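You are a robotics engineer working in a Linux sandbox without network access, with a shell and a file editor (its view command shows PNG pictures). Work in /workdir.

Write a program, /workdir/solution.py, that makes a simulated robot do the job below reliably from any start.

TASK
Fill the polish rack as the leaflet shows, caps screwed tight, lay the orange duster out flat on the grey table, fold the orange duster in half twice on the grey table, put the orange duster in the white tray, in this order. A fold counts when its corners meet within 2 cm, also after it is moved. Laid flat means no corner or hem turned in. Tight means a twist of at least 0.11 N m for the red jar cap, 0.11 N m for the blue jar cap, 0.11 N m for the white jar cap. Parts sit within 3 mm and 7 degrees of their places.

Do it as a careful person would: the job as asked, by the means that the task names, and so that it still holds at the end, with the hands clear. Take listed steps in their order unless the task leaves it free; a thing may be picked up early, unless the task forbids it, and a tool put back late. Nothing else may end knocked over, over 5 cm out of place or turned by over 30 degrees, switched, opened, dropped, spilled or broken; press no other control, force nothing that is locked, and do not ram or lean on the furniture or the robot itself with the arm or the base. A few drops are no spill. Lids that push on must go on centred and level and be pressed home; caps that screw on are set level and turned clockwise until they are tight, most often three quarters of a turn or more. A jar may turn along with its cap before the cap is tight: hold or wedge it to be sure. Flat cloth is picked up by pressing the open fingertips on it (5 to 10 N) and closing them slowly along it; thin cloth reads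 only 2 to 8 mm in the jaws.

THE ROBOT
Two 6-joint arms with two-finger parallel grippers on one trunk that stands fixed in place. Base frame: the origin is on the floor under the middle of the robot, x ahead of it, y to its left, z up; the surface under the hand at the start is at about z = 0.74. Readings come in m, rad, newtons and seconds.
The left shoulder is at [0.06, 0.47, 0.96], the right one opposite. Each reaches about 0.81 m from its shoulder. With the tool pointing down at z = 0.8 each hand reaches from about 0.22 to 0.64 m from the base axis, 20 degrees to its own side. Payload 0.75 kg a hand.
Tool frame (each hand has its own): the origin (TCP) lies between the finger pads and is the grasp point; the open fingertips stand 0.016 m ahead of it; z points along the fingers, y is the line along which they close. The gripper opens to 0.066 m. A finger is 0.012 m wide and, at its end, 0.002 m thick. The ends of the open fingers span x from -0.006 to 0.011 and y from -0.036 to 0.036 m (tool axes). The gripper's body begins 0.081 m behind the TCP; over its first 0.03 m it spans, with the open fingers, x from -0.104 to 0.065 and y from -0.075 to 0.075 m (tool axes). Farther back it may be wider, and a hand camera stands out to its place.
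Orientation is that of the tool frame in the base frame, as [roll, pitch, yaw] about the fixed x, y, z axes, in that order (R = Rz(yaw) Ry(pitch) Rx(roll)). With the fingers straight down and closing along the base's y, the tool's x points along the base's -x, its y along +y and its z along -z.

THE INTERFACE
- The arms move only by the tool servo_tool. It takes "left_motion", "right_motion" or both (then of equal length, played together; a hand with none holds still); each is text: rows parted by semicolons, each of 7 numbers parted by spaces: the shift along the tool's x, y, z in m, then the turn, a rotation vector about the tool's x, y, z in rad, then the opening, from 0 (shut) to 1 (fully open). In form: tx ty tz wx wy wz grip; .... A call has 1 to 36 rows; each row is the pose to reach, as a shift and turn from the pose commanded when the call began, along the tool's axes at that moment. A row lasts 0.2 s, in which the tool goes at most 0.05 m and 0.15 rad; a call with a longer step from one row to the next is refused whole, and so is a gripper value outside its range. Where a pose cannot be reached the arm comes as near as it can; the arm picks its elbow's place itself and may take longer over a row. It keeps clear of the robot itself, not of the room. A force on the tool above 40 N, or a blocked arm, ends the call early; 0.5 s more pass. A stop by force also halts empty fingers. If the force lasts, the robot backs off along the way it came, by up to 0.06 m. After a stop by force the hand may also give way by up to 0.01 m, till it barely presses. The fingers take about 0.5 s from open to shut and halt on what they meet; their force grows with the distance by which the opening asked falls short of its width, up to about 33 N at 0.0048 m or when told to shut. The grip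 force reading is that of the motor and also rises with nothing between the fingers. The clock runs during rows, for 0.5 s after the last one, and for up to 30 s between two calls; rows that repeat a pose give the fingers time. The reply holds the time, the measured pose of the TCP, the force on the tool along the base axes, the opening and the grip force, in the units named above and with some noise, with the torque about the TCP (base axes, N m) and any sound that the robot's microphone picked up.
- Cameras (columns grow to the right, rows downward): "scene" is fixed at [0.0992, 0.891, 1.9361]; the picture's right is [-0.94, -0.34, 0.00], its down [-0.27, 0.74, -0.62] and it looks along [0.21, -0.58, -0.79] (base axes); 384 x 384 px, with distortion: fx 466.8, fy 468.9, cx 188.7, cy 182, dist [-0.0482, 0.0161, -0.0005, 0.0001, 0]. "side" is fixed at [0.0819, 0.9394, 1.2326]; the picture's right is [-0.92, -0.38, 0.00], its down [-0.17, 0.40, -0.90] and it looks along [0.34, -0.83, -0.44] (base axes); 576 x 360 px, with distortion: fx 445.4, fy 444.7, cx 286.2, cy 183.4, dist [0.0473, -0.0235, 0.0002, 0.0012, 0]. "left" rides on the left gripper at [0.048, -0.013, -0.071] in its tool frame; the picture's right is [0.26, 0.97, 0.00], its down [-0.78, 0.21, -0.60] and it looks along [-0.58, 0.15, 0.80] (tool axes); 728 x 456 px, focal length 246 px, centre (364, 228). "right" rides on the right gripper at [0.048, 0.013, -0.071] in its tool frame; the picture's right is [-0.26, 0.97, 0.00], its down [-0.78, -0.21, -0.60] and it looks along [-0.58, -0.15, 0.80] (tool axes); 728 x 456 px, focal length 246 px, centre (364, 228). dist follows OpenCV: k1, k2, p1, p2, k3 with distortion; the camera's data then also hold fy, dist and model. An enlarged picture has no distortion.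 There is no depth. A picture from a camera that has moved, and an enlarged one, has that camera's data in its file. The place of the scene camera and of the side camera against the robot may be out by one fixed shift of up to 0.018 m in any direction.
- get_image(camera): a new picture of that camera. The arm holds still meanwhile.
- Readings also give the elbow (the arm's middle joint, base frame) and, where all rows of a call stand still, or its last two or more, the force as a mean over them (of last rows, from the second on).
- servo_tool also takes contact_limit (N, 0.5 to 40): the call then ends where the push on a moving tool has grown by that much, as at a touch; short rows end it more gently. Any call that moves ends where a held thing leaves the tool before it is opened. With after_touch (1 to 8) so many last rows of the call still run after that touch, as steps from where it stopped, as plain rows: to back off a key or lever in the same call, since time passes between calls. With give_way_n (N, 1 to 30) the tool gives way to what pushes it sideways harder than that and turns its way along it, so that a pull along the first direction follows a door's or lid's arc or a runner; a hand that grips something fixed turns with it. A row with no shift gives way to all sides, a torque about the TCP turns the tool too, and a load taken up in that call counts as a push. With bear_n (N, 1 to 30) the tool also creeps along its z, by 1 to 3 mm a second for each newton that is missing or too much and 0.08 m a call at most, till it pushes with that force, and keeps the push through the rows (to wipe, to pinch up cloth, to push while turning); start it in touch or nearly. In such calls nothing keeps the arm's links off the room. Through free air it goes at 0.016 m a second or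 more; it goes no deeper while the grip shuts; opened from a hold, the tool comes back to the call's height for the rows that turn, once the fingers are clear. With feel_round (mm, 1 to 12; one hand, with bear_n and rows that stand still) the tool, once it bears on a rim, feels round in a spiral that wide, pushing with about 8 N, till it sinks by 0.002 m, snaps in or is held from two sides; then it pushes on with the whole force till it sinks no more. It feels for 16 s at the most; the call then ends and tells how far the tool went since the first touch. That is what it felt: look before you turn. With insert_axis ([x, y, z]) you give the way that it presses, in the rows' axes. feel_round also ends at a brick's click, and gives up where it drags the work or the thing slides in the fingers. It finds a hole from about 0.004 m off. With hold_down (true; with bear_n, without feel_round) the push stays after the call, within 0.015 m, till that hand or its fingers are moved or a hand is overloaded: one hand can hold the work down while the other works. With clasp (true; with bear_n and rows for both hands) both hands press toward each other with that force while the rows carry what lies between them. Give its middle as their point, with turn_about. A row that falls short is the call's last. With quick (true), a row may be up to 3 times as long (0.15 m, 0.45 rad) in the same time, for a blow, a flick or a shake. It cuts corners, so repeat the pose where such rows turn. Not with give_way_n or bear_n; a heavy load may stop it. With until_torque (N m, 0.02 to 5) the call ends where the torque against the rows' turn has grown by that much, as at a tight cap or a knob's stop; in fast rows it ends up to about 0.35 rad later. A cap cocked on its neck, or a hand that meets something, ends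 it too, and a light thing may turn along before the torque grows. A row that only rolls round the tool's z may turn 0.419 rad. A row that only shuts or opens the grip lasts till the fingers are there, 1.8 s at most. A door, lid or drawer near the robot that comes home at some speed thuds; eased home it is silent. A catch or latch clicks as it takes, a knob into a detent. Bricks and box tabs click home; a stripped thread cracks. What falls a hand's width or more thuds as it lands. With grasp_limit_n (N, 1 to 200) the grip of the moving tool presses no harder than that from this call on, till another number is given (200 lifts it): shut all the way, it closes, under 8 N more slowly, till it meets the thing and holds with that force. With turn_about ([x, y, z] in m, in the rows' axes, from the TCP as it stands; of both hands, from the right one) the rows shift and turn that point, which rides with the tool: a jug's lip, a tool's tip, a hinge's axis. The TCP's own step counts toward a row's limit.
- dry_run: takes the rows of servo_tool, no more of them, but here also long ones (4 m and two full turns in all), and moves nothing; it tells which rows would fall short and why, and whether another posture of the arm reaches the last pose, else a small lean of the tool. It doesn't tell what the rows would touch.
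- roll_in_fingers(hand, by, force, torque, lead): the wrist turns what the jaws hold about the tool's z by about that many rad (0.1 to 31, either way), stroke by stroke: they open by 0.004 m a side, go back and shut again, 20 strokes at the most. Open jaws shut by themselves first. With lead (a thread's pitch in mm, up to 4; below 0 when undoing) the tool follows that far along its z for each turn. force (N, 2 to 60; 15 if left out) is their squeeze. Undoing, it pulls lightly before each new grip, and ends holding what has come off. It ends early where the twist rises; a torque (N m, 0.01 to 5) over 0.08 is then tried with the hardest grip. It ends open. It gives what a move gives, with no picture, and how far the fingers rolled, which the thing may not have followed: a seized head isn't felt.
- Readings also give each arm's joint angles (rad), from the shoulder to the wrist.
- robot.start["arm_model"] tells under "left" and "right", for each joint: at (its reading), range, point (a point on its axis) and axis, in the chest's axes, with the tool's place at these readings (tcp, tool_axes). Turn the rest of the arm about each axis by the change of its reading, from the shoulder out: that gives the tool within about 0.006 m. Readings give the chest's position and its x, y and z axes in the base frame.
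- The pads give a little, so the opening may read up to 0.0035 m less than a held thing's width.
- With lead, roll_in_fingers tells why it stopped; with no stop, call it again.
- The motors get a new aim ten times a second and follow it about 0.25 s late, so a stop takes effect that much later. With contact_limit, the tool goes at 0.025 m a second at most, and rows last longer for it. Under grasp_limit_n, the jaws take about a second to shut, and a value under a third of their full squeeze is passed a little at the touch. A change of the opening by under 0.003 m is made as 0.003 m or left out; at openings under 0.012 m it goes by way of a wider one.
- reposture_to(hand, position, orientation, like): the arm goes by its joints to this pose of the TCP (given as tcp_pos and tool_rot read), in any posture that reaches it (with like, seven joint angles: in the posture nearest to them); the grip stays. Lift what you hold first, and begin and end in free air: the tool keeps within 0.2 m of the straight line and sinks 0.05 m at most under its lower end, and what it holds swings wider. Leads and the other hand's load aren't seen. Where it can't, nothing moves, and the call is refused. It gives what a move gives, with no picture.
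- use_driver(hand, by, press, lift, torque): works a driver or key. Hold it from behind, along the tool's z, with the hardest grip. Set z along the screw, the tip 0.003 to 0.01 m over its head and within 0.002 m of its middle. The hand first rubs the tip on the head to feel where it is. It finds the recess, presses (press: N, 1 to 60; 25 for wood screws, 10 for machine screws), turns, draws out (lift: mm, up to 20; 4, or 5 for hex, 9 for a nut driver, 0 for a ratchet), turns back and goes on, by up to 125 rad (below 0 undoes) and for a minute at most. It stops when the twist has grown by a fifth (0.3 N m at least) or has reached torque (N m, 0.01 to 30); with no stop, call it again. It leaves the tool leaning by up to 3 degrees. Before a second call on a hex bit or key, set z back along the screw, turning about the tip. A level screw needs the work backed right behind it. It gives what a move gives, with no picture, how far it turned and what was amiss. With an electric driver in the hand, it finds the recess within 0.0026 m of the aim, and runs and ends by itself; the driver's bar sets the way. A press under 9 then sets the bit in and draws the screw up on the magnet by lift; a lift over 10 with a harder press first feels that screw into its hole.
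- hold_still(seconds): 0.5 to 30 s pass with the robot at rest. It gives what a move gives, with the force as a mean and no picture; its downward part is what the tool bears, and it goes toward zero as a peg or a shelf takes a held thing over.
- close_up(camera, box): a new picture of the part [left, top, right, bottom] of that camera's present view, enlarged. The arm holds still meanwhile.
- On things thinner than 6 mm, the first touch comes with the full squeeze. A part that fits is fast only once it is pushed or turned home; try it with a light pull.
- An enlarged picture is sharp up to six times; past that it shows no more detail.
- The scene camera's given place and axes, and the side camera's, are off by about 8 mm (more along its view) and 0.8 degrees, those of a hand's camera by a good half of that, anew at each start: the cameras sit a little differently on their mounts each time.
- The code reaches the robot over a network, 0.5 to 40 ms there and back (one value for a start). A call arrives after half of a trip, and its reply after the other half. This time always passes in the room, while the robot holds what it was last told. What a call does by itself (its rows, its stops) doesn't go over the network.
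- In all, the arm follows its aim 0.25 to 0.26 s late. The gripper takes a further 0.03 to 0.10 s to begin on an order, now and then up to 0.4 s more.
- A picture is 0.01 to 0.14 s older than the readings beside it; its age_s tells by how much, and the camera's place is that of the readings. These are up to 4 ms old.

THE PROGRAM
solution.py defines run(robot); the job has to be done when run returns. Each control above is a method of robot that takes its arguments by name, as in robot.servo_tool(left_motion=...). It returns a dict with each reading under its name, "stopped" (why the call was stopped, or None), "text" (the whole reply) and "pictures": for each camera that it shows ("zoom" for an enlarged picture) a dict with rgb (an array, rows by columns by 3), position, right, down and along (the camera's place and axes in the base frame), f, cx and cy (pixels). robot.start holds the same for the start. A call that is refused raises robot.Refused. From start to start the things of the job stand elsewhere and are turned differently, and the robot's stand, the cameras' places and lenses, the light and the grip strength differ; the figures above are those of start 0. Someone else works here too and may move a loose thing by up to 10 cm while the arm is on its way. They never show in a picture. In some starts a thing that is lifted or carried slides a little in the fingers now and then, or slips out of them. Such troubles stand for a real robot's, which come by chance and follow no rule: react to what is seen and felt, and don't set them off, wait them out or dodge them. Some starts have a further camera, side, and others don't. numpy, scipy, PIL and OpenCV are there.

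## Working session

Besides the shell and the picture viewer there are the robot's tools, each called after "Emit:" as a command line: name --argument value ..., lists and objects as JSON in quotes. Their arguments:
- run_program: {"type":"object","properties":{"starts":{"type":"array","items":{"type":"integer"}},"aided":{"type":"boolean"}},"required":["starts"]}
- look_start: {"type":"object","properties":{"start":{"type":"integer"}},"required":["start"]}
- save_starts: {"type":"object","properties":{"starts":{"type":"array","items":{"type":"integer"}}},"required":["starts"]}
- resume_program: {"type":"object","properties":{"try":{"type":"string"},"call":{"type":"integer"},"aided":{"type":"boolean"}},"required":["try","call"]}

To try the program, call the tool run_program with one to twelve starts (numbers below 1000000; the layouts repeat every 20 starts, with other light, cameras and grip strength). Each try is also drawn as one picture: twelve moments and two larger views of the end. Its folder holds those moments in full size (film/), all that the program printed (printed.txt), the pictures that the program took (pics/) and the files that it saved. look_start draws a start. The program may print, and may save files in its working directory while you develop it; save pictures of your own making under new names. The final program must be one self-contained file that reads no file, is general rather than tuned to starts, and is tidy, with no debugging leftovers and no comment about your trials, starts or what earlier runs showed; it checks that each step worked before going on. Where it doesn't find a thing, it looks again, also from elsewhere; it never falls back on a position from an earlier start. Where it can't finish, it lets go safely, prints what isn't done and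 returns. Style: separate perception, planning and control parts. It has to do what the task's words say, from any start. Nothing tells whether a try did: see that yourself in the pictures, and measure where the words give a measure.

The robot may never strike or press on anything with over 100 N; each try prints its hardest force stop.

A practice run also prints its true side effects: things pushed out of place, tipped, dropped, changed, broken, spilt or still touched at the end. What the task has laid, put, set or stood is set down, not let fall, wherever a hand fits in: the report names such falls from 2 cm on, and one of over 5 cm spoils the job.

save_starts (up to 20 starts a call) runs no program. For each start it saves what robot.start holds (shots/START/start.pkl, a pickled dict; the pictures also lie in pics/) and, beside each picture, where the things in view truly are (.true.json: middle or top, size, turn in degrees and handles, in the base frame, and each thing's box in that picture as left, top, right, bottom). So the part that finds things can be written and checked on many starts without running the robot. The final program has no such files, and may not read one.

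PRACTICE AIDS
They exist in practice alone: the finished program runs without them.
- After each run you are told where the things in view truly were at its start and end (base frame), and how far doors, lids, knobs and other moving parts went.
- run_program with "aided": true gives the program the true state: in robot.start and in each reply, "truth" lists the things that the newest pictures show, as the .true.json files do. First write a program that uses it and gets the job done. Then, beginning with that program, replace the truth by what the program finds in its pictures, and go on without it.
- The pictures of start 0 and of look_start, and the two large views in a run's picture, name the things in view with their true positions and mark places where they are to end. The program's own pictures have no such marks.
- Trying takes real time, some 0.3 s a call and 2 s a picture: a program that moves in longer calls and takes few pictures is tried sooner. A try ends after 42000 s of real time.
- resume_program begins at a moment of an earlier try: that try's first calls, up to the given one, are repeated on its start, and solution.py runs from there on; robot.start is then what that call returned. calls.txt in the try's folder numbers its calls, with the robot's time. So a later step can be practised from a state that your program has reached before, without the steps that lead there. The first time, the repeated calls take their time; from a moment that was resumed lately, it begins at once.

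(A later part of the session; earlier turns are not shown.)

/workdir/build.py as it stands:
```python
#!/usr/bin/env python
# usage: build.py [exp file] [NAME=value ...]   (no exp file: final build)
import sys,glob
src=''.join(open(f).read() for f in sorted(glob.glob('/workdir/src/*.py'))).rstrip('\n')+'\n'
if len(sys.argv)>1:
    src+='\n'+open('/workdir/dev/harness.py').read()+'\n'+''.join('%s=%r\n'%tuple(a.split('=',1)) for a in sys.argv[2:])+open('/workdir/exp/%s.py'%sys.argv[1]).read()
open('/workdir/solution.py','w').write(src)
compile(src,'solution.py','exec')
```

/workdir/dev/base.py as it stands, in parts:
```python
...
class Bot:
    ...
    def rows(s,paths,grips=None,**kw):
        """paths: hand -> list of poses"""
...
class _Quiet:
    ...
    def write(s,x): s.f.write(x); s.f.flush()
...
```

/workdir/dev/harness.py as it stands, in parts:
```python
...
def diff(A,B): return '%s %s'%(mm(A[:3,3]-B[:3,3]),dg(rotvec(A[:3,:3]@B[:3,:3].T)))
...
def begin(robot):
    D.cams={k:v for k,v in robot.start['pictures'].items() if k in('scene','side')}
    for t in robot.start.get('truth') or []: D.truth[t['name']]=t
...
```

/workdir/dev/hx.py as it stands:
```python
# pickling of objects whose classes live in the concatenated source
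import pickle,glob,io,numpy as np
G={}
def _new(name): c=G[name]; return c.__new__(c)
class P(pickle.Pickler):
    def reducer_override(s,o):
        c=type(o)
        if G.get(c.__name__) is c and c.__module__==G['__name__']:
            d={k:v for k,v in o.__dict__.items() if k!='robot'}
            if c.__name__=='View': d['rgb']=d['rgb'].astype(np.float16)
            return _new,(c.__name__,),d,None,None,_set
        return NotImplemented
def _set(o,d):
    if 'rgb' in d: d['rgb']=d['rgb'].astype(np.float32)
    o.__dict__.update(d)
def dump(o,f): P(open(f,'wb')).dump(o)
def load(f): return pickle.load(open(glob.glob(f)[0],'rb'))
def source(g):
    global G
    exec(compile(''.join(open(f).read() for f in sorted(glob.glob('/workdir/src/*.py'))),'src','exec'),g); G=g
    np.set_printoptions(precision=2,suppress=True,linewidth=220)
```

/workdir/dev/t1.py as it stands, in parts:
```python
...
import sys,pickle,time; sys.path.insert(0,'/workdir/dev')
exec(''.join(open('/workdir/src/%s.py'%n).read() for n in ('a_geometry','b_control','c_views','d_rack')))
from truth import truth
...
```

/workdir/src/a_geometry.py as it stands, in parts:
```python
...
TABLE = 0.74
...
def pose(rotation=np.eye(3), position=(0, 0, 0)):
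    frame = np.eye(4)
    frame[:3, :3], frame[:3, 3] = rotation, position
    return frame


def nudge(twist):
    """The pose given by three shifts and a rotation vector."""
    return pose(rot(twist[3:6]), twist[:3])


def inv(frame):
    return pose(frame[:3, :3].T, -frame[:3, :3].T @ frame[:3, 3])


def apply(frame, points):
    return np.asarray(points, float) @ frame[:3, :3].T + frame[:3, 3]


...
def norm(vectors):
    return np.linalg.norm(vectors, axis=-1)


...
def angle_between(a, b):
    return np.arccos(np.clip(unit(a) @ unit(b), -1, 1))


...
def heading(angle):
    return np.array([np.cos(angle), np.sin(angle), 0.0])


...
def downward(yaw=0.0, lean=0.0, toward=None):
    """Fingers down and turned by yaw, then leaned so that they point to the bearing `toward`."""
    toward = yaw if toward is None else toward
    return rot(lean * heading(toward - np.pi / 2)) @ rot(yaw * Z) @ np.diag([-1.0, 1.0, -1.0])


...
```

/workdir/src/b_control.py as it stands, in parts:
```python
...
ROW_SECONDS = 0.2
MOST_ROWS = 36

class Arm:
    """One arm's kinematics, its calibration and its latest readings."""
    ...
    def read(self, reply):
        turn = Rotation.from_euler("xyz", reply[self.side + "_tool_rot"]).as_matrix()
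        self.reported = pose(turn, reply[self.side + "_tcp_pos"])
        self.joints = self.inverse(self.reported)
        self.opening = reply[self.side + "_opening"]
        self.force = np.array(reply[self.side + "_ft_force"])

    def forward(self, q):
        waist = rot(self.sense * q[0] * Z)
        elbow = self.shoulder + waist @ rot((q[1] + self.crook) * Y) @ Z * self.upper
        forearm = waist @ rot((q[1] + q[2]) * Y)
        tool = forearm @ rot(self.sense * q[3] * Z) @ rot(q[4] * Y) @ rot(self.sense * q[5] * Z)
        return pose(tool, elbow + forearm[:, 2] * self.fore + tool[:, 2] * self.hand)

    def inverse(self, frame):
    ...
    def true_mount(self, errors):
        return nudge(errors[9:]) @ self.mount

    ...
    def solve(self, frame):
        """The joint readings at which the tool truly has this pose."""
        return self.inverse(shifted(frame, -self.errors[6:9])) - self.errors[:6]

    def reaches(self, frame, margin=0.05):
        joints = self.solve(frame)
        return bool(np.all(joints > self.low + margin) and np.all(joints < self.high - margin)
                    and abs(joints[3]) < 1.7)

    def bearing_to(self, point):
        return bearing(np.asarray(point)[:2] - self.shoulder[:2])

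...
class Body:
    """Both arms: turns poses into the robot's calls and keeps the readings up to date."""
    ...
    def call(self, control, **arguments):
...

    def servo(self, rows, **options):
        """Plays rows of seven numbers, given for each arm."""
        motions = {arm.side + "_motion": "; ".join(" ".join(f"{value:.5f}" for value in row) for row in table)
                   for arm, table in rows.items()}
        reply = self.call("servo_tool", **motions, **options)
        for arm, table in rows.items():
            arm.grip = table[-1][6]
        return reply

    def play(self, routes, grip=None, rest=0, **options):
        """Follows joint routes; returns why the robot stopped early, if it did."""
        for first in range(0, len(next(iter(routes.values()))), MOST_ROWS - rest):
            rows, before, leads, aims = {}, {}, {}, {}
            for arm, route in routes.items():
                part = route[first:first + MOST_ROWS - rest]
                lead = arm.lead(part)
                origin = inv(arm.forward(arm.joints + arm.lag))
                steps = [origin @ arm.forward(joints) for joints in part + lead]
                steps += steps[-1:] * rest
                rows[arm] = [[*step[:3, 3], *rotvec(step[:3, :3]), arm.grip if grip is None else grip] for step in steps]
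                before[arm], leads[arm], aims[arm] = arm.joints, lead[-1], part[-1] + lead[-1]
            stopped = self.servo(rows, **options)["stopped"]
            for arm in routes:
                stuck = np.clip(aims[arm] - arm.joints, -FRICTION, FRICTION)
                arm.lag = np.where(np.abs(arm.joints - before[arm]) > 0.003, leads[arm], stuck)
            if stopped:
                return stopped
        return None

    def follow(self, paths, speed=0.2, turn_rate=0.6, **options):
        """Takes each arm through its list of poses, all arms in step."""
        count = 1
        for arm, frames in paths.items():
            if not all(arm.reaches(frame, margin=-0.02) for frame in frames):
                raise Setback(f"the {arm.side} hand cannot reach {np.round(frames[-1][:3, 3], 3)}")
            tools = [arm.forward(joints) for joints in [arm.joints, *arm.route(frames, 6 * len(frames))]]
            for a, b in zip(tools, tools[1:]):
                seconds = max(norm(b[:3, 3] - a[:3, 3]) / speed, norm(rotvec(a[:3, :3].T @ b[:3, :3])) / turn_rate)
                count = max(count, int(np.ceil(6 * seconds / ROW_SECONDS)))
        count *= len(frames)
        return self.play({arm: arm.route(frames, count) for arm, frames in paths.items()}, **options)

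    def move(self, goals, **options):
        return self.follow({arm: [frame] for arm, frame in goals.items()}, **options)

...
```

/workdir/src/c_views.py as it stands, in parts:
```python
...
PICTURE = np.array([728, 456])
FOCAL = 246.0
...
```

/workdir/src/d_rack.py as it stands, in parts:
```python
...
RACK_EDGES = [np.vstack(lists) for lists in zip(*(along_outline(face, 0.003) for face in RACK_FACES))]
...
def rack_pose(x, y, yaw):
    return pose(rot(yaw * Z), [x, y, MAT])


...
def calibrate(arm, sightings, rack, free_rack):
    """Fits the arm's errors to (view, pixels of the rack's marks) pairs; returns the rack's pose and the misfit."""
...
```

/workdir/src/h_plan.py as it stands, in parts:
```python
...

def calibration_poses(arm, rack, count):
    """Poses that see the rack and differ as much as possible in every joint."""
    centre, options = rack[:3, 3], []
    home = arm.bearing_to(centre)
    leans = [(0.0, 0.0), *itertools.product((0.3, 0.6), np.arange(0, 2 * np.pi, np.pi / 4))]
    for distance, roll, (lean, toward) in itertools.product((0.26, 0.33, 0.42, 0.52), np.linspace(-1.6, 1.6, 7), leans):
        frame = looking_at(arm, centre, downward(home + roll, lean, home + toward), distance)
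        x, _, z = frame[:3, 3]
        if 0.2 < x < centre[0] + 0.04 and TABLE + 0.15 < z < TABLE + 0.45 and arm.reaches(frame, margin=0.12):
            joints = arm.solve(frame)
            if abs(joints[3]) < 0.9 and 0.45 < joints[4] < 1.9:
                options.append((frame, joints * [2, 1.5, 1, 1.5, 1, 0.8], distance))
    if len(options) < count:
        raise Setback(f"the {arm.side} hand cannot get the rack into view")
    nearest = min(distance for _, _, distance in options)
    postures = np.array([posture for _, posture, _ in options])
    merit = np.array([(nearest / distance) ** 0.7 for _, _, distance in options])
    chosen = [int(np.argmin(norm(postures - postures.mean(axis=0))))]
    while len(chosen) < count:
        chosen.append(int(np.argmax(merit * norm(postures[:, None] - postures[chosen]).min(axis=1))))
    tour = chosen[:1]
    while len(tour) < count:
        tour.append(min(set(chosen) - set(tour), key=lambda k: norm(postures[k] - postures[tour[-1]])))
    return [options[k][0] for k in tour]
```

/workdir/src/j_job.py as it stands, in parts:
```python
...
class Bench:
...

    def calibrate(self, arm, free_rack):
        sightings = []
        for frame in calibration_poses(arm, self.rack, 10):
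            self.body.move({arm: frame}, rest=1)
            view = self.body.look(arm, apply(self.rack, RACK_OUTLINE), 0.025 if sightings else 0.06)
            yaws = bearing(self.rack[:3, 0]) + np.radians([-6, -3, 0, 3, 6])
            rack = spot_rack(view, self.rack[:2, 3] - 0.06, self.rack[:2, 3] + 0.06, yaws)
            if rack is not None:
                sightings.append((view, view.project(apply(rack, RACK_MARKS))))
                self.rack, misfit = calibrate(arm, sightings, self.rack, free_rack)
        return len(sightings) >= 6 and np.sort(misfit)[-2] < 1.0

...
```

Emit:
run_program --starts '[2,7]' --aided true

```text
start 2: the program crashed; ended at 54 s after 26 calls; force stops 0; side effects: none; picture: runs/011_start2/film.png
truly, at the start (base frame, m): coarse compound jar middle [0.485, 0.348, 0.773], turned -90.0 degrees; fine compound jar middle [0.485, 0.286, 0.773], turned -90.0 degrees; finish compound jar middle [0.445, 0.443, 0.773], turned -45.0 degrees; rough sanding block middle [0.45, 0.193, 0.774], turned -90.0 degrees; smooth sanding block middle [0.45, 0.239, 0.774], turned -90.0 degrees; red jar cap middle [0.415, 0.286, 0.753], turned 90.0 degrees; blue jar cap middle [0.362, 0.444, 0.751], turned -52.0 degrees; white jar cap middle [0.415, 0.348, 0.753], turned 90.0 degrees; orange duster middle [0.409, -0.369, 0.764], its own corners [[0.42, -0.348, 0.747], [0.49, -0.419, 0.75], [0.453, -0.327, 0.789], [0.303, -0.271, 0.782]], 31% lying open; grey table top [0.648, -0.005, 0.74], turned -90.0 degrees; linen tray top [0.695, -0.39, 0.744], turned -89.0 degrees; blue dish middle [0.437, -0.371, 0.755], turned -82.0 degrees; hard rubber board middle [0.51, 0.305, 0.743], turned -90.0 degrees; beech polish rack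 middle [0.58, 0.305, 0.759], turned -90.0 degrees
truly, at the end (base frame, m): coarse compound jar middle [0.485, 0.348, 0.773], turned -90.0 degrees; fine compound jar middle [0.485, 0.286, 0.773], turned -90.0 degrees; finish compound jar middle [0.445, 0.443, 0.773], turned -45.0 degrees; rough sanding block middle [0.45, 0.193, 0.774], turned -90.0 degrees; smooth sanding block middle [0.45, 0.239, 0.774], turned -90.0 degrees; red jar cap middle [0.415, 0.286, 0.753], turned 90.0 degrees; blue jar cap middle [0.362, 0.444, 0.751], turned -52.0 degrees; white jar cap middle [0.415, 0.348, 0.753], turned 90.0 degrees; orange duster middle [0.409, -0.369, 0.764], its own corners [[0.42, -0.348, 0.747], [0.49, -0.419, 0.75], [0.453, -0.327, 0.789], [0.303, -0.271, 0.782]], 31% lying open; grey table top [0.648, -0.005, 0.74], turned -90.0 degrees; linen tray top [0.695, -0.39, 0.744], turned -89.0 degrees; blue dish middle [0.437, -0.371, 0.755], turned -82.0 degrees
Traceback (most recent call last):
  File "solution.py", line 656, in run
    begin(robot); body=Body(robot); b=Bench(body); b.prepare(); checkpoint('ready',b)
                                                   ~~~~~~~~~^^
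  File "solution.py", line 602, in prepare
    self.calibrate(right, False)
    ~~~~~~~~~~~~~~^^^^^^^^^^^^^^
  File "solution.py", line 586, in calibrate
    for frame in calibration_poses(arm, self.rack, 10):
                 ~~~~~~~~~~~~~~~~~^^^^^^^^^^^^^^^^^^^^
  File "solution.py", line 548, in calibration_poses
    raise Setback(f"the {arm.side} hand cannot get the rack into view")
<run_path>.Setback: the right hand cannot get the rack into view

start 7: the program crashed; ended at 45 s after 25 calls; force stops 0; side effects: none; picture: runs/011_start7/film.png
truly, at the start (base frame, m): coarse compound jar middle [0.485, 0.348, 0.773], turned -90.0 degrees; fine compound jar middle [0.485, 0.286, 0.773], turned -90.0 degrees; finish compound jar middle [0.492, 0.459, 0.771], turned 99.0 degrees; rough sanding block middle [0.45, 0.193, 0.774], turned -90.0 degrees; smooth sanding block middle [0.45, 0.239, 0.774], turned -90.0 degrees; red jar cap middle [0.415, 0.286, 0.753], turned 90.0 degrees; blue jar cap middle [0.406, 0.444, 0.753], turned -120.0 degrees; white jar cap middle [0.43, 0.389, 0.753], turned -86.0 degrees; orange duster middle [0.408, -0.352, 0.764], its own corners [[0.422, -0.334, 0.747], [0.479, -0.415, 0.75], [0.459, -0.319, 0.789], [0.319, -0.239, 0.782]], 32% lying open; grey table top [0.648, -0.005, 0.74], turned -90.0 degrees; linen tray top [0.708, -0.382, 0.744], turned -71.0 degrees; blue dish middle [0.435, -0.36, 0.755], turned -92.0 degrees; hard rubber board middle [0.51, 0.305, 0.743], turned -90.0 degrees
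truly, at the end (base frame, m): coarse compound jar middle [0.485, 0.348, 0.773], turned -90.0 degrees; fine compound jar middle [0.485, 0.286, 0.773], turned -90.0 degrees; finish compound jar middle [0.492, 0.459, 0.771], turned 99.0 degrees; rough sanding block middle [0.45, 0.193, 0.774], turned -90.0 degrees; smooth sanding block middle [0.45, 0.239, 0.774], turned -90.0 degrees; red jar cap middle [0.415, 0.286, 0.753], turned 90.0 degrees; blue jar cap middle [0.406, 0.444, 0.753], turned -120.0 degrees; white jar cap middle [0.43, 0.389, 0.753], turned -86.0 degrees; orange duster middle [0.408, -0.352, 0.764], its own corners [[0.422, -0.334, 0.747], [0.479, -0.415, 0.75], [0.459, -0.319, 0.789], [0.319, -0.239, 0.782]], 32% lying open; grey table top [0.648, -0.005, 0.74], turned -90.0 degrees; linen tray top [0.708, -0.382, 0.744], turned -71.0 degrees; blue dish middle [0.435, -0.36, 0.755], turned -92.0 degrees
Traceback (most recent call last):
  File "solution.py", line 656, in run
    begin(robot); body=Body(robot); b=Bench(body); b.prepare(); checkpoint('ready',b)
                                                   ~~~~~~~~~^^
  File "solution.py", line 602, in prepare
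    self.calibrate(right, False)
    ~~~~~~~~~~~~~~^^^^^^^^^^^^^^
  File "solution.py", line 586, in calibrate
    for frame in calibration_poses(arm, self.rack, 10):
                 ~~~~~~~~~~~~~~~~~^^^^^^^^^^^^^^^^^^^^
  File "solution.py", line 548, in calibration_poses
    raise Setback(f"the {arm.side} hand cannot get the rack into view")
<run_path>.Setback: the right hand cannot get the rack into view
```

```bash
cd /workdir; sed 's/array//g' runs/011_start2/out.txt | cut -c1-230 | awk '!/calibrate/ || NR%20==21%20 || NR==41'; grep calibrate runs/011_start7/out.txt | sed 's/array//g' | awk 'NR==10||NR==20'; grep -c False runs/011_start7/out.txt
```

```text
[4 4s/10] spot_rack (([579.7, 305.6, 736.1]), ([ 1.2,  1.9, -2.4]), [1.0, 0.73], 772)
[6 8s/12] spot_rack (([581.1, 298.1, 741.2]), ([ 0. ,  1.6, -3. ]), [1.0, 0.68], 454)
[8 13s/17] spot_rack (([594.8, 308.3, 745.1]), ([-0.1, -2.7, -2.6]), [0.78, 0.64], 273)
[10 14s/20] spot_rack (([583.5, 309.5, 747.3]), ([ 0.4,  4.5, -0. ]), [0.83, 0.69], 292)
[12 19s/25] spot_rack (([587.9, 311.7, 744.5]), ([0.2, 0.2, 0.7]), [0.91, 0.83], 353)
[14 23s/28] spot_rack (([586.7, 310.5, 746.8]), ([-0.1,  0.1,  0.6]), [0.85, 0.69], 293)
[16 27s/33] spot_rack (([588.2, 310.4, 745. ]), ([-0.2, -0.7,  0.1]), [0.91, 0.8], 456)
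[18 31s/37] spot_rack (([587.6, 309.9, 746.8]), ([ 0.6, -0. ,  0. ]), [0.85, 0.6], 270)
[20 36s/43] spot_rack (([587.2, 310.1, 746.6]), ([-0.3, -0. , -0.1]), [1.0, 0.77], 490)
[22 39s/47] spot_rack (([587.8, 310.6, 745.9]), ([-0.1, -0.6,  0.4]), [0.91, 0.67], 355)
[25 48s/56] spot_rack (([586.4, 311.4, 747.3]), ([0. , 0.9, 0.4]), [0.89, 0.61], 295)
[25 48s/56] calibrate (([-0. , -0.3,  0.1, -1.5, -1.9,  3.3]), ([-0. ,  0. , -2.9,  9.8,  2.6, -4.1]), ([ 0.1,  0.2, -0.1]), [0.15, 0.56, 0.87, 0.28, 0.26, 0.42, 0.25, 0.21, 0.3, 0.46])
[24 40s/50] calibrate (([ 0. , -0.2, -0.3,  1.5,  1.6,  0.2]), ([-0. ,  0. , -4.3,  5.7, -0.5, -5.3]), ([-0.1,  0.5, -0. ]), [0.29, 0.24, 0.45, 0.3, 0.57, 0.4, 0.27, 0.26, 0.5, 0.27])
0
```

```bash
cd /workdir; cat > dev/ed.py <<'E'
def sub(f,a,b):
    f='/workdir/src/'+f+'.py' if '/' not in f else f
    s=open(f).read(); assert s.count(a)==1,(s.count(a),a); open(f,'w').write(s.replace(a,b))
def between(f,a,b,new):
    f='/workdir/src/'+f+'.py' if '/' not in f else f
    s=open(f).read(); i=s.index(a); j=s.index(b,i+1) if b else len(s); open(f,'w').write(s[:i]+new+s[j:])
E
python - <<'E'
import sys; sys.path.insert(0,'dev')
from ed import *
between('h_plan','def calibration_poses','    if len(options) < count','''def in_sight(arm, frame, points):
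    """The share of the points that the camera would see from this tool pose, clear of the fingers."""
    mount = arm.true_mount(arm.errors)
    rays = apply(inv(frame), points) - mount[:3, 3]
    local = rays @ mount[:3, :3]
    inside = np.all(FOCAL * np.abs(local[:, :2]) < 0.47 * PICTURE * local[:, 2:], axis=1)
    return np.mean(inside & (rays[:, 0] > -0.5 * rays[:, 2]))


def calibration_poses(arm, rack, count):
    """Poses that see the rack and differ as much as possible in every joint."""
    centre, options = rack[:3, 3], []
    marks = apply(rack, RACK_EDGES[0][::12])
    draws = np.random.default_rng(0).uniform([0.22, -0.55, 0.14, -1.7, 0, -np.pi], [centre[0], 0.15, 0.42, 1.7, 0.9, np.pi],
                                             (12000, 6))
    for x, y, height, roll, lean, toward in draws:
        place = np.array([x, centre[1] + y, TABLE + height])
        frame = pose(downward(arm.bearing_to(place) + roll, lean, toward), place)
        if angle_between(place - centre, Z) < 1.0 and in_sight(arm, frame, marks) > 0.8 and arm.reaches(frame, 0.1):
            joints = arm.solve(frame)
            if abs(joints[3]) < 0.9 and 0.4 < joints[4] < 1.9:
                options.append((frame, joints * [2, 1.5, 1, 1.5, 1, 1], norm(place - centre) + 0.08))
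''')
sub('j_job','''    def calibrate(self, arm, free_rack):
        sightings = []''','''    def calibrate(self, arm, free_rack):
        sightings, misfit = [], []''')
sub('j_job','0.025 if sightings else 0.06','0.025 if len(sightings) > 2 else 0.06')
E
cat > dev/t2.py <<'E'
import hx,time; hx.source(globals()); import pickle
S=pickle.load(open('/workdir/shots/0/start.pkl','rb'))
for side in ('left','right'):
  for c in ((.53,.455),(.58,.305),(.53,.255)):
    a=Arm(side,S); t=time.time()
    try: P=calibration_poses(a,rack_pose(*c,0),10)
    except Setback as e: print(e); continue
    print(side,c,'%.1fs'%(time.time()-t),np.array([norm(p[:3,3]-[*c,.77]) for p in P]),np.ptp([a.solve(p) for p in P],axis=0))
E
cd dev; python t2.py
```

```text
left (0.53, 0.455) 0.9s [0.34 0.21 0.22 0.38 0.36 0.13 0.21 0.33 0.34 0.38] [2.23 1.8  1.23 1.74 1.3  4.4 ]
left (0.58, 0.305) 0.9s [0.3  0.21 0.24 0.34 0.2  0.16 0.27 0.19 0.24 0.32] [1.05 1.39 1.75 1.56 1.29 3.9 ]
left (0.53, 0.255) 0.9s [0.32 0.2  0.22 0.21 0.23 0.36 0.35 0.18 0.19 0.2 ] [1.14 1.77 2.07 1.75 1.42 3.99]
right (0.53, 0.455) 0.9s [0.58 0.5  0.67 0.46 0.61 0.39 0.65 0.5  0.64 0.69] [0.83 0.89 0.96 1.47 1.13 3.31]
right (0.58, 0.305) 0.8s [0.48 0.29 0.27 0.35 0.65 0.48 0.41 0.39 0.5  0.47] [0.87 0.86 1.08 1.62 1.11 3.39]
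right (0.53, 0.255) 0.9s [0.48 0.26 0.19 0.28 0.24 0.5  0.47 0.33 0.67 0.36] [1.09 1.45 1.2  1.6  1.08 3.64]
```

```bash
cd /workdir; ./build.py x1; cat > o.sh <<'E'
#!/bin/bash
# o.sh RUNPREFIX : print out.txt compactly
for f in /workdir/runs/$1*/out.txt; do echo "== $f"; sed -E 's/array//g; s/np\.float64//g; s/ +/ /g; s/\[ /[/g; s/ \]/]/g; s/\(\[/[/g; s/\]\)/]/g' $f; done
E
chmod +x o.sh
```

```text
(no output)
```

Emit:
run_program --starts '[10,7]' --aided true

```text
start 10: the program crashed; ended at 41 s after 23 calls; force stops 0; side effects: none; picture: runs/012_start10/film.png
truly, at the start (base frame, m): coarse compound jar middle [0.435, 0.398, 0.773], turned -90.0 degrees; fine compound jar middle [0.435, 0.336, 0.773], turned -90.0 degrees; finish compound jar middle [0.435, 0.46, 0.773], turned -90.0 degrees; rough sanding block middle [0.4, 0.243, 0.774], turned -90.0 degrees; smooth sanding block middle [0.4, 0.289, 0.774], turned -90.0 degrees; red jar cap middle [0.365, 0.336, 0.753], turned 90.0 degrees; blue jar cap middle [0.366, 0.486, 0.753], turned 161.0 degrees; white jar cap middle [0.365, 0.398, 0.753], turned 90.0 degrees; orange duster middle [0.376, -0.31, 0.764], its own corners [[0.391, -0.293, 0.747], [0.445, -0.376, 0.75], [0.428, -0.279, 0.789], [0.291, -0.194, 0.782]], 32% lying open; grey table top [0.598, 0.045, 0.74], turned -90.0 degrees; linen tray top [0.659, -0.329, 0.744], turned -84.0 degrees; hard rubber board middle [0.46, 0.355, 0.743], turned -90.0 degrees; beech polish rack middle [0.53, 0.355, 0.759], turned -90.0 degrees; blue dish middle [0.403, -0.318, 0.755], turned -94.0 degrees
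truly, at the end (base frame, m): coarse compound jar middle [0.435, 0.398, 0.773], turned -90.0 degrees; fine compound jar middle [0.435, 0.336, 0.773], turned -90.0 degrees; finish compound jar middle [0.435, 0.46, 0.773], turned -90.0 degrees; rough sanding block middle [0.4, 0.243, 0.774], turned -90.0 degrees; smooth sanding block middle [0.4, 0.289, 0.774], turned -90.0 degrees; red jar cap middle [0.365, 0.336, 0.753], turned 90.0 degrees; blue jar cap middle [0.366, 0.486, 0.753], turned 161.0 degrees; white jar cap middle [0.365, 0.398, 0.753], turned 90.0 degrees; orange duster middle [0.376, -0.31, 0.764], its own corners [[0.391, -0.293, 0.747], [0.445, -0.376, 0.75], [0.428, -0.279, 0.789], [0.291, -0.194, 0.782]], 32% lying open; grey table top [0.598, 0.045, 0.74], turned -90.0 degrees; linen tray top [0.659, -0.329, 0.744], turned -84.0 degrees; hard rubber board middle [0.46, 0.355, 0.743], turned -90.0 degrees; beech polish rack middle [0.53, 0.355, 0.759], turned -90.0 degrees; blue dish middle [0.403, -0.318, 0.755], turned -94.0 degrees
Traceback (most recent call last):
  File "solution.py", line 219, in call
    reply = getattr(self.robot, control)(**arguments)
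Refused: row 19 steps farther than a row can; nothing moved

The above exception was the direct cause of the following exception:

Traceback (most recent call last):
  File "solution.py", line 666, in run
    begin(robot); body=Body(robot); b=Bench(body); b.prepare(); checkpoint('ready',b)
                                                   ~~~~~~~~~^^
  File "solution.py", line 610, in prepare
    self.calibrate(left, True)
    ~~~~~~~~~~~~~~^^^^^^^^^^^^
  File "solution.py", line 597, in calibrate
    self.body.move({arm: frame}, rest=1)
    ~~~~~~~~~~~~~~^^^^^^^^^^^^^^^^^^^^^^
  File "solution.py", line 270, in move
    return self.follow({arm: [frame] for arm, frame in goals.items()}, **options)
           ~~~~~~~~~~~^^^^^^^^^^^^^^^^^^^^^^^^^^^^^^^^^^^^^^^^^^^^^^^^^^^^^^^^^^^
  File "solution.py", line 267, in follow
    return self.play({arm: arm.route(frames, count) for arm, frames in paths.items()}, **options)
           ~~~~~~~~~^^^^^^^^^^^^^^^^^^^^^^^^^^^^^^^^^^^^^^^^^^^^^^^^^^^^^^^^^^^^^^^^^^^^^^^^^^^^^
  File "solution.py", line 248, in play
    stopped = self.servo(rows, **options)["stopped"]
              ~~~~~~~~~~^^^^^^^^^^^^^^^^^
  File "solution.py", line 231, in servo
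    reply = self.call("servo_tool", **motions, **options)
  File "solution.py", line 625, in call
    D.n+=1; r=_call(s,control,**kw); D.clock=r.get('clock',D.clock)
              ~~~~~^^^^^^^^^^^^^^^^
  File "solution.py", line 221, in call
    raise Setback(f"{control} was refused: {refusal}") from refusal
<run_path>.Setback: servo_tool was refused: row 19 steps farther than a row can; nothing moved

start 7: the program ran to its end; ended at 145 s after 86 calls; force stops 0; side effects: none; picture: runs/012_start7/film.png
truly, at the start (base frame, m): coarse compound jar middle [0.485, 0.348, 0.773], turned -90.0 degrees; fine compound jar middle [0.485, 0.286, 0.773], turned -90.0 degrees; finish compound jar middle [0.492, 0.459, 0.771], turned 99.0 degrees; rough sanding block middle [0.45, 0.193, 0.774], turned -90.0 degrees; smooth sanding block middle [0.45, 0.239, 0.774], turned -90.0 degrees; red jar cap middle [0.415, 0.286, 0.753], turned 90.0 degrees; blue jar cap middle [0.406, 0.444, 0.753], turned -120.0 degrees; white jar cap middle [0.43, 0.389, 0.753], turned -86.0 degrees; orange duster middle [0.408, -0.352, 0.764], its own corners [[0.422, -0.334, 0.747], [0.479, -0.415, 0.75], [0.459, -0.319, 0.789], [0.319, -0.239, 0.782]], 32% lying open; grey table top [0.648, -0.005, 0.74], turned -90.0 degrees; linen tray top [0.708, -0.382, 0.744], turned -71.0 degrees; blue dish middle [0.435, -0.36, 0.755], turned -92.0 degrees; hard rubber board middle [0.51, 0.305, 0.743], turned -90.0 degrees
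truly, at the end (base frame, m): coarse compound jar middle [0.485, 0.348, 0.773], turned -90.0 degrees; fine compound jar middle [0.485, 0.286, 0.773], turned -90.0 degrees; finish compound jar middle [0.492, 0.459, 0.771], turned 99.0 degrees; rough sanding block middle [0.45, 0.193, 0.774], turned -90.0 degrees; smooth sanding block middle [0.45, 0.239, 0.774], turned -90.0 degrees; red jar cap middle [0.415, 0.286, 0.753], turned 90.0 degrees; blue jar cap middle [0.406, 0.444, 0.753], turned -120.0 degrees; white jar cap middle [0.43, 0.389, 0.753], turned -86.0 degrees; orange duster middle [0.408, -0.352, 0.764], its own corners [[0.422, -0.334, 0.747], [0.479, -0.415, 0.75], [0.459, -0.319, 0.789], [0.319, -0.239, 0.782]], 32% lying open; grey table top [0.648, -0.005, 0.74], turned -90.0 degrees; linen tray top [0.708, -0.382, 0.744], turned -71.0 degrees; blue dish middle [0.435, -0.36, 0.755], turned -92.0 degrees; hard rubber board middle [0.51, 0.305, 0.743], turned -90.0 degrees; beech polish rack middle [0.58, 0.305, 0.759], turned -90.0 degrees; white tray middle [0.708, -0.382, 0.752], turned -71.0 degrees
```

```bash
cd /workdir; ./o.sh 012_start10 | grep -v calibrate | cut -c1-200 | sed -n '1,52p'; for s in 10 7; do ./o.sh 012_start$s | grep calibrate | awk 'NR==10||NR>=19'; done
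```

```text
== /workdir/runs/012_start10/out.txt
[4 4s/10] spot_rack ([532.6, 354.8, 747.6], [0.4, -1. , -1.1], [1.0, 0.77], 681)
[6 10s/15] spot_rack ([533.4, 356.4, 747.7], [-0.1, -1.2, -1.], [1.0, 0.8], 645)
[8 13s/19] spot_rack ([525.6, 352.3, 744.4], [-0.2, -2.6, -1.], [0.93, 0.7], 246)
[10 17s/23] spot_rack ([522.2, 360.6, 744.8], [0.5, 1.9, 0.4], [0.83, 0.66], 246)
[12 22s/29] spot_rack ([524.6, 352.2, 746.8], [-0.9, 0.7, -0.2], [1.0, 0.71], 726)
[14 24s/32] spot_rack ([528.7, 354.5, 744.9], [-0.1, -2.3, 0.1], [0.89, 0.67], 432)
[16 28s/36] spot_rack ([528.9, 353.6, 745.7], [-0.6, 0.1, -0.], [1.0, 0.87], 472)
[18 32s/41] spot_rack ([529.4, 352.1, 747.1], [-0.3, -1.4, -0.2], [0.97, 0.68], 430)
[20 35s/46] spot_rack ([529.4, 355.1, 744.4], [0.3, -0.8, -0.1], [0.89, 0.74], 336)
[22 40s/51] spot_rack ([528. , 354. , 747.8], [-0.3, 0.1, -0.7], [0.97, 0.75], 425)
[24 37s/49] calibrate ([-0. , 0.2, -0.4, 1.6, 1.4, -1.], [0. , -0. , -0.5, 6. , -0.5, -5.], [-0.1, 0.3, 0.], [0.77, 1.58, 0.63, 0.34, 0.33, 0.21, 0.43, 0.33, 0.29, 0.29]
[43 80s/96] calibrate ([-0.1, 0. , -0.2, -0.6, 1.8, -2.1], [-2.8, -1.3, -1.7, 1. , -2.1, 2.2], [-0.7, -0.7, -0.1], [0.24, 0.15, 0.32, 0.37, 0.22, 0.23, 0.24, 0.12, 0.28]
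[45 86s/102] calibrate ([-0.2, 0.1, -0.3, -0.6, 1.8, -2.2], [-4.2, -0.5, -0.3, 1. , -1.9, 2.], [-0.7, -0.7, -0.1], [0.19, 0.17, 0.32, 0.38, 0.23, 0.22, 0.3, 0.14, 0.28, 0.24]
```

```bash
cd /workdir; ./o.sh 012_start7 | grep -v calibrate | cut -c1-200 | sed -n '3,55p'
```

```text
[6 11s/15] spot_rack ([599., 298., 750.], [-0. , -4.5, -0.3], [1.0, 0.72], 417)
[8 13s/18] spot_rack ([571. , 291.4, 752.9], [-1.5, -0.3, -0.], [0.78, 0.71], 246)
[10 16s/22] spot_rack ([575.3, 305.9, 741.7], [-0.4, 2.3, 0.1], [0.95, 0.9], 386)
[12 19s/25] spot_rack ([573.2, 305.3, 748.3], [-0.1, 0.6, 0.6], [0.89, 0.88], 294)
[14 21s/28] spot_rack ([573.8, 299.1, 743.], [-0.6, -0.4, 0.], [0.87, 0.86], 309)
[16 24s/31] spot_rack ([575.1, 300. , 748.7], [-0.1, 0.3, -0.4], [0.89, 0.79], 456)
[18 26s/35] spot_rack ([573.6, 300.5, 745.7], [0.1, 0.3, -0.7], [1.0, 0.82], 796)
[20 29s/38] spot_rack ([574.3, 299.6, 745.2], [0.2, 0.2, -0.5], [1.0, 0.84], 1054)
[22 33s/43] spot_rack ([576.1, 301.9, 746.2], [0.2, 0.2, -0.4], [0.9, 0.7], 289)
[24 37s/48] spot_rack ([576.4, 299.7, 746.7], [0.3, -0.4, -0.7], [0.99, 0.74], 351)
[27 50s/61] spot_rack ([591.3, 312.8, 761.5], [1.5, -0.3, -2.6], [1.0, 0.75], 711)
[29 53s/65] spot_rack ([573.4, 295.1, 745.], [-0.1, 0.3, -1.2], [0.9, 0.82], 339)
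[31 56s/68] spot_rack ([572.5, 302.5, 747.5], [-0. , 0.3, -0.6], [1.0, 0.86], 576)
[33 58s/71] spot_rack ([575.7, 300.7, 746.3], [-0.1, 0.3, -1.1], [1.0, 0.81], 561)
[35 62s/75] spot_rack ([573.9, 296.3, 749.1], [-0.4, 0.5, -1.1], [0.98, 0.82], 607)
[37 66s/80] spot_rack ([572. , 294.5, 747.4], [-0.5, 0.5, -0.8], [1.0, 0.83], 1123)
[39 70s/84] spot_rack ([572.8, 297.3, 749.6], [-0.6, 0.4, -1.], [1.0, 0.8], 724)
[41 77s/92] spot_rack ([575.9, 300.5, 747.2], [-0.1, 0.2, -0.4], [1.0, 0.73], 883)
[43 80s/95] spot_rack ([578. , 302.7, 745.5], [0. , -0.5, -0.4], [1.0, 0.77], 642)
[45 86s/102] spot_rack ([577.4, 302. , 743.8], [0. , -0.5, -0.3], [0.99, 0.8], 738)
[46 93s/107] checkpoint ready at call 46
[47 96s/111] big ['[-2.4 1.2 -3.] [0.6 0.4 0.4]', '[0. -5.5 -4.4] [-0.8 0.6 -0.7]']
[48 97s/112] fix ['[-0.7 -0.3 -1.6] [0.4 0.2 -0.5]', '[-0.4 -0.1 -3.5] [-0.5 0.5 0.]']
[49 98s/112] fix ['[0. 0.1 -1.5] [-0. 0.4 -0.1]', '[1.5 0.6 -2.3] [0.1 -0. 0.]']
[50 99s/113] fix ['[0.3 0.4 -1.4] [0. 0.3 0.1]', '[0.6 0.2 1.7] [0.2 -0.4 0.]']
[51 100s/115] down ['[2.2 -2. 5.2] [-0.3 -1.1 0.2]', '[1.3 -0. 7.5] [0.2 -0.5 -0.]']
[52 102s/116] big ['[0.4 2.4 -0.2] [0.1 -0.1 -0.2]', '[1.5 1.8 -1.4] [0. -0.2 0.4]']
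[53 102s/117] fix ['[0.3 -1. 0.1] [0. -0.1 -0.1]', '[-1.5 -1.4 -0.1] [-0. 0.1 -0.4]']
[54 104s/118] fix ['[-0.4 0.4 0.] [0.1 0.4 0.2]', '[-1.5 -1.4 -0.2] [0. 0.1 0.1]']
[55 104s/119] fix ['[-0.2 0. -0.8] [0. 0.2 0.1]', '[0.7 -0.3 0.8] [0. -0.1 0.1]']
[56 106s/120] down ['[1.1 -0.8 0.5] [-0.1 -0.1 -0.1]', '[-0.8 1. 0.7] [0. -0.2 -0.2]']
[57 108s/122] big ['[2.3 -0.1 -2.9] [0.1 -0.1 0.1]', '[0.1 0. -2.2] [0.1 0. -0.2]']
[58 109s/123] fix ['[-1. 0.3 0.1] [0.1 -0.1 0.2]', '[0.5 -0.7 0.5] [-0.1 0.3 0.1]']
[59 110s/124] fix ['[-1.2 0. 0.1] [0. -0.2 -0.2]', '[-0. -0.1 -0.9] [0.2 0.2 0.]']
[60 111s/125] fix ['[-0.1 -0. 2.2] [0. 0. -0.1]', '[0.4 -0.3 -0.6] [0.1 -0.1 0.1]']
[61 112s/126] down ['[0. 0.3 1.1] [-0.2 -0.1 0.3]', '[0.1 0.8 2.7] [-0. -0. 0.]']
[62 114s/127] big ['[0.3 -2.2 -2.2] [-0.4 0.4 -0.2]', '[0.1 -2.4 -1.5] [-0.6 -0.4 -0.6]']
[63 115s/128] fix ['[0.2 0.9 -3.1] [0.1 0.7 0.1]', '[-0.8 0.9 -0.6] [-0. 0.2 0.2]']
[64 116s/129] fix ['[-0.3 0.6 -2.] [0.2 0.2 0.2]', '[-0.2 1.1 -0.] [-0. 0.1 0.2]']
[65 117s/130] fix ['[-0.3 0.3 -0.7] [0.3 0.1 -0.1]', '[1.3 -0.1 -0.4] [0.1 -0.2 0.]']
[66 118s/131] down ['[0.9 -0.6 6.8] [-0.4 -1. 0.]', '[-0.5 -0.5 3.] [0. 0.1 0.1]']
[67 122s/134] big ['[-2.2 -0.1 -7.] [0.3 0.9 0.2]', '[0.2 -0.5 -4.3] [-0.1 -0.1 -0.1]']
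[68 122s/134] fix ['[0.5 -0.5 0.1] [0.1 0. -0.5]', '[0.8 0.2 0.7] [-0.4 0.2 -0.1]']
[69 124s/135] fix ['[0. 0.4 0.3] [0.1 -0.2 0.1]', '[-0.9 1.5 -2.6] [0.1 0.4 -0.1]']
[70 124s/136] fix ['[0.2 0.3 0.5] [0.1 -0.2 0.1]', '[-0.5 -0.5 -3.6] [-0. 0.2 0.3]']
[71 126s/137] down ['[0. 0. 6.9] [-0.3 -0.4 -0.]', '[0.6 1. 8.8] [0.1 -0.7 -0.1]']
[72 127s/139] big ['[-1.6 -1.7 -2.5] [-0.1 -0. 0.3]', '[1.6 0.3 -3.3] [0.1 -0.3 -0.3]']
[73 128s/140] fix ['[1. -0.8 0.3] [0. 0.1 -0.6]', '[-2. -0.4 -0.7] [-0.3 0.3 0.1]']
[74 129s/140] fix ['[0.6 -0. -0.4] [0. 0.2 0.1]', '[-0.8 0.9 1.] [0.2 0.2 0.1]']
[75 130s/141] fix ['[-0.6 0.6 -3.6] [0. 0.3 0.1]', '[0.6 -0.6 0.] [0.1 -0.2 0.1]']
[76 131s/142] down ['[0.6 0.9 4.1] [-0.1 -0.3 0.1]', '[0.6 -0.6 3.2] [0.2 -0.4 0.1]']
[77 133s/144] big ['[0.5 0.9 -4.] [0.5 0.3 -0.4]', '[0.1 -0.1 -3.1] [-0.2 0.5 -0.6]']
[78 134s/145] fix ['[-1.1 -0.3 0.2] [-0.3 0.1 0.2]', '[-0. -0.3 -4.1] [-0.3 0.6 0.3]']
```

```bash
cd /workdir; python - <<'E'
import sys; sys.path.insert(0,'dev')
from ed import *
between('b_control','    def servo(','    def play(','''    def servo(self, rows, **options):
        """Plays rows of seven numbers, given for each arm; steps that are too long are halved."""
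        tables = np.array([[[0, 0, 0, 0, 0, 0, arm.grip], *table] for arm, table in rows.items()])
        while True:
            steps = np.diff(tables, axis=1)
            long = np.flatnonzero(np.any((norm(steps[..., :3]) > 0.049) | (norm(steps[..., 3:6]) > 0.147), axis=0))
            if not len(long):
                break
            tables = np.insert(tables, long + 1, tables[:, long] + steps[:, long] / 2, axis=1)
        motions = {arm.side + "_motion": "; ".join(" ".join(f"{value:.5f}" for value in row) for row in table[1:])
                   for arm, table in zip(rows, tables)}
        reply = self.call("servo_tool", **motions, **options)
        for arm, table in zip(rows, tables):
            arm.grip = table[-1, 6]
        return reply

''')
sub('b_control','MOST_ROWS = 36','MOST_ROWS = 31')
sub('b_control','speed=0.2, turn_rate=0.6','speed=0.19, turn_rate=0.6')
E
cat > exp/x2.py <<'E'
def run(robot):
    begin(robot); body=Body(robot); R=[]
    for r in (.28,.42,.56):
        G={a:pose(downward(0),a.shoulder+r*heading(.4*a.sense)-.07*Z) for a in body.arms}
        body.move(G); cmd={a:a.forward(a.joints+a.lag) for a in G}
        def step(d,n=1,tag=''):
            if tag=='hold': body.call('hold_still',seconds=1)
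            else: body.servo({a:[[0,0,d*(k+1)/n,0,0,0,1] for k in range(n)] for a in G})
            for a in G: cmd[a]=cmd[a]@nudge([0,0,d,0,0,0])
            R.append((r,d,tag,[a.inverse(cmd[a]) for a in G],[a.joints for a in G],[a.reported for a in G],[a.force for a in G]))
        step(-.03,3)
        for k in range(4): step(0)
        for k in range(3): step(0,tag='hold')
        for k in range(10): step(.004)
        for k in range(2): step(0,5)
        for k in range(10): step(-.004)
    hx.dump(R,'r.pkl')
E
./build.py x2
```

```text
(no output)
```

Emit:
run_program --starts '[7]' --aided true

```text
start 7: the program ran to its end; ended at 82 s after 93 calls; force stops 0; side effects: none; picture: runs/013_start7/film.png
truly, at the start (base frame, m): coarse compound jar middle [0.485, 0.348, 0.773], turned -90.0 degrees; fine compound jar middle [0.485, 0.286, 0.773], turned -90.0 degrees; finish compound jar middle [0.492, 0.459, 0.771], turned 99.0 degrees; rough sanding block middle [0.45, 0.193, 0.774], turned -90.0 degrees; smooth sanding block middle [0.45, 0.239, 0.774], turned -90.0 degrees; red jar cap middle [0.415, 0.286, 0.753], turned 90.0 degrees; blue jar cap middle [0.406, 0.444, 0.753], turned -120.0 degrees; white jar cap middle [0.43, 0.389, 0.753], turned -86.0 degrees; orange duster middle [0.408, -0.352, 0.764], its own corners [[0.422, -0.334, 0.747], [0.479, -0.415, 0.75], [0.459, -0.319, 0.789], [0.319, -0.239, 0.782]], 32% lying open; grey table top [0.648, -0.005, 0.74], turned -90.0 degrees; linen tray top [0.708, -0.382, 0.744], turned -71.0 degrees; blue dish middle [0.435, -0.36, 0.755], turned -92.0 degrees; hard rubber board middle [0.51, 0.305, 0.743], turned -90.0 degrees
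truly, at the end (base frame, m): coarse compound jar middle [0.485, 0.348, 0.773], turned -90.0 degrees; fine compound jar middle [0.485, 0.286, 0.773], turned -90.0 degrees; finish compound jar middle [0.492, 0.459, 0.771], turned 99.0 degrees; rough sanding block middle [0.45, 0.193, 0.774], turned -90.0 degrees; smooth sanding block middle [0.45, 0.239, 0.774], turned -90.0 degrees; red jar cap middle [0.415, 0.286, 0.753], turned 90.0 degrees; blue jar cap middle [0.406, 0.444, 0.753], turned -120.0 degrees; white jar cap middle [0.43, 0.389, 0.753], turned -86.0 degrees; orange duster middle [0.408, -0.352, 0.764], its own corners [[0.422, -0.334, 0.747], [0.479, -0.415, 0.75], [0.459, -0.319, 0.789], [0.319, -0.239, 0.782]], 32% lying open; grey table top [0.648, -0.005, 0.74], turned -90.0 degrees; linen tray top [0.708, -0.382, 0.744], turned -71.0 degrees; beech polish rack middle [0.58, 0.305, 0.759], turned -90.0 degrees; hard rubber board middle [0.51, 0.305, 0.743], turned -90.0 degrees; blue dish middle [0.435, -0.36, 0.755], turned -92.0 degrees; white tray middle [0.708, -0.382, 0.752], turned -71.0 degrees; polish leaflet middle [0.881, -0.001, 0.873], turned -90.0 degrees
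```

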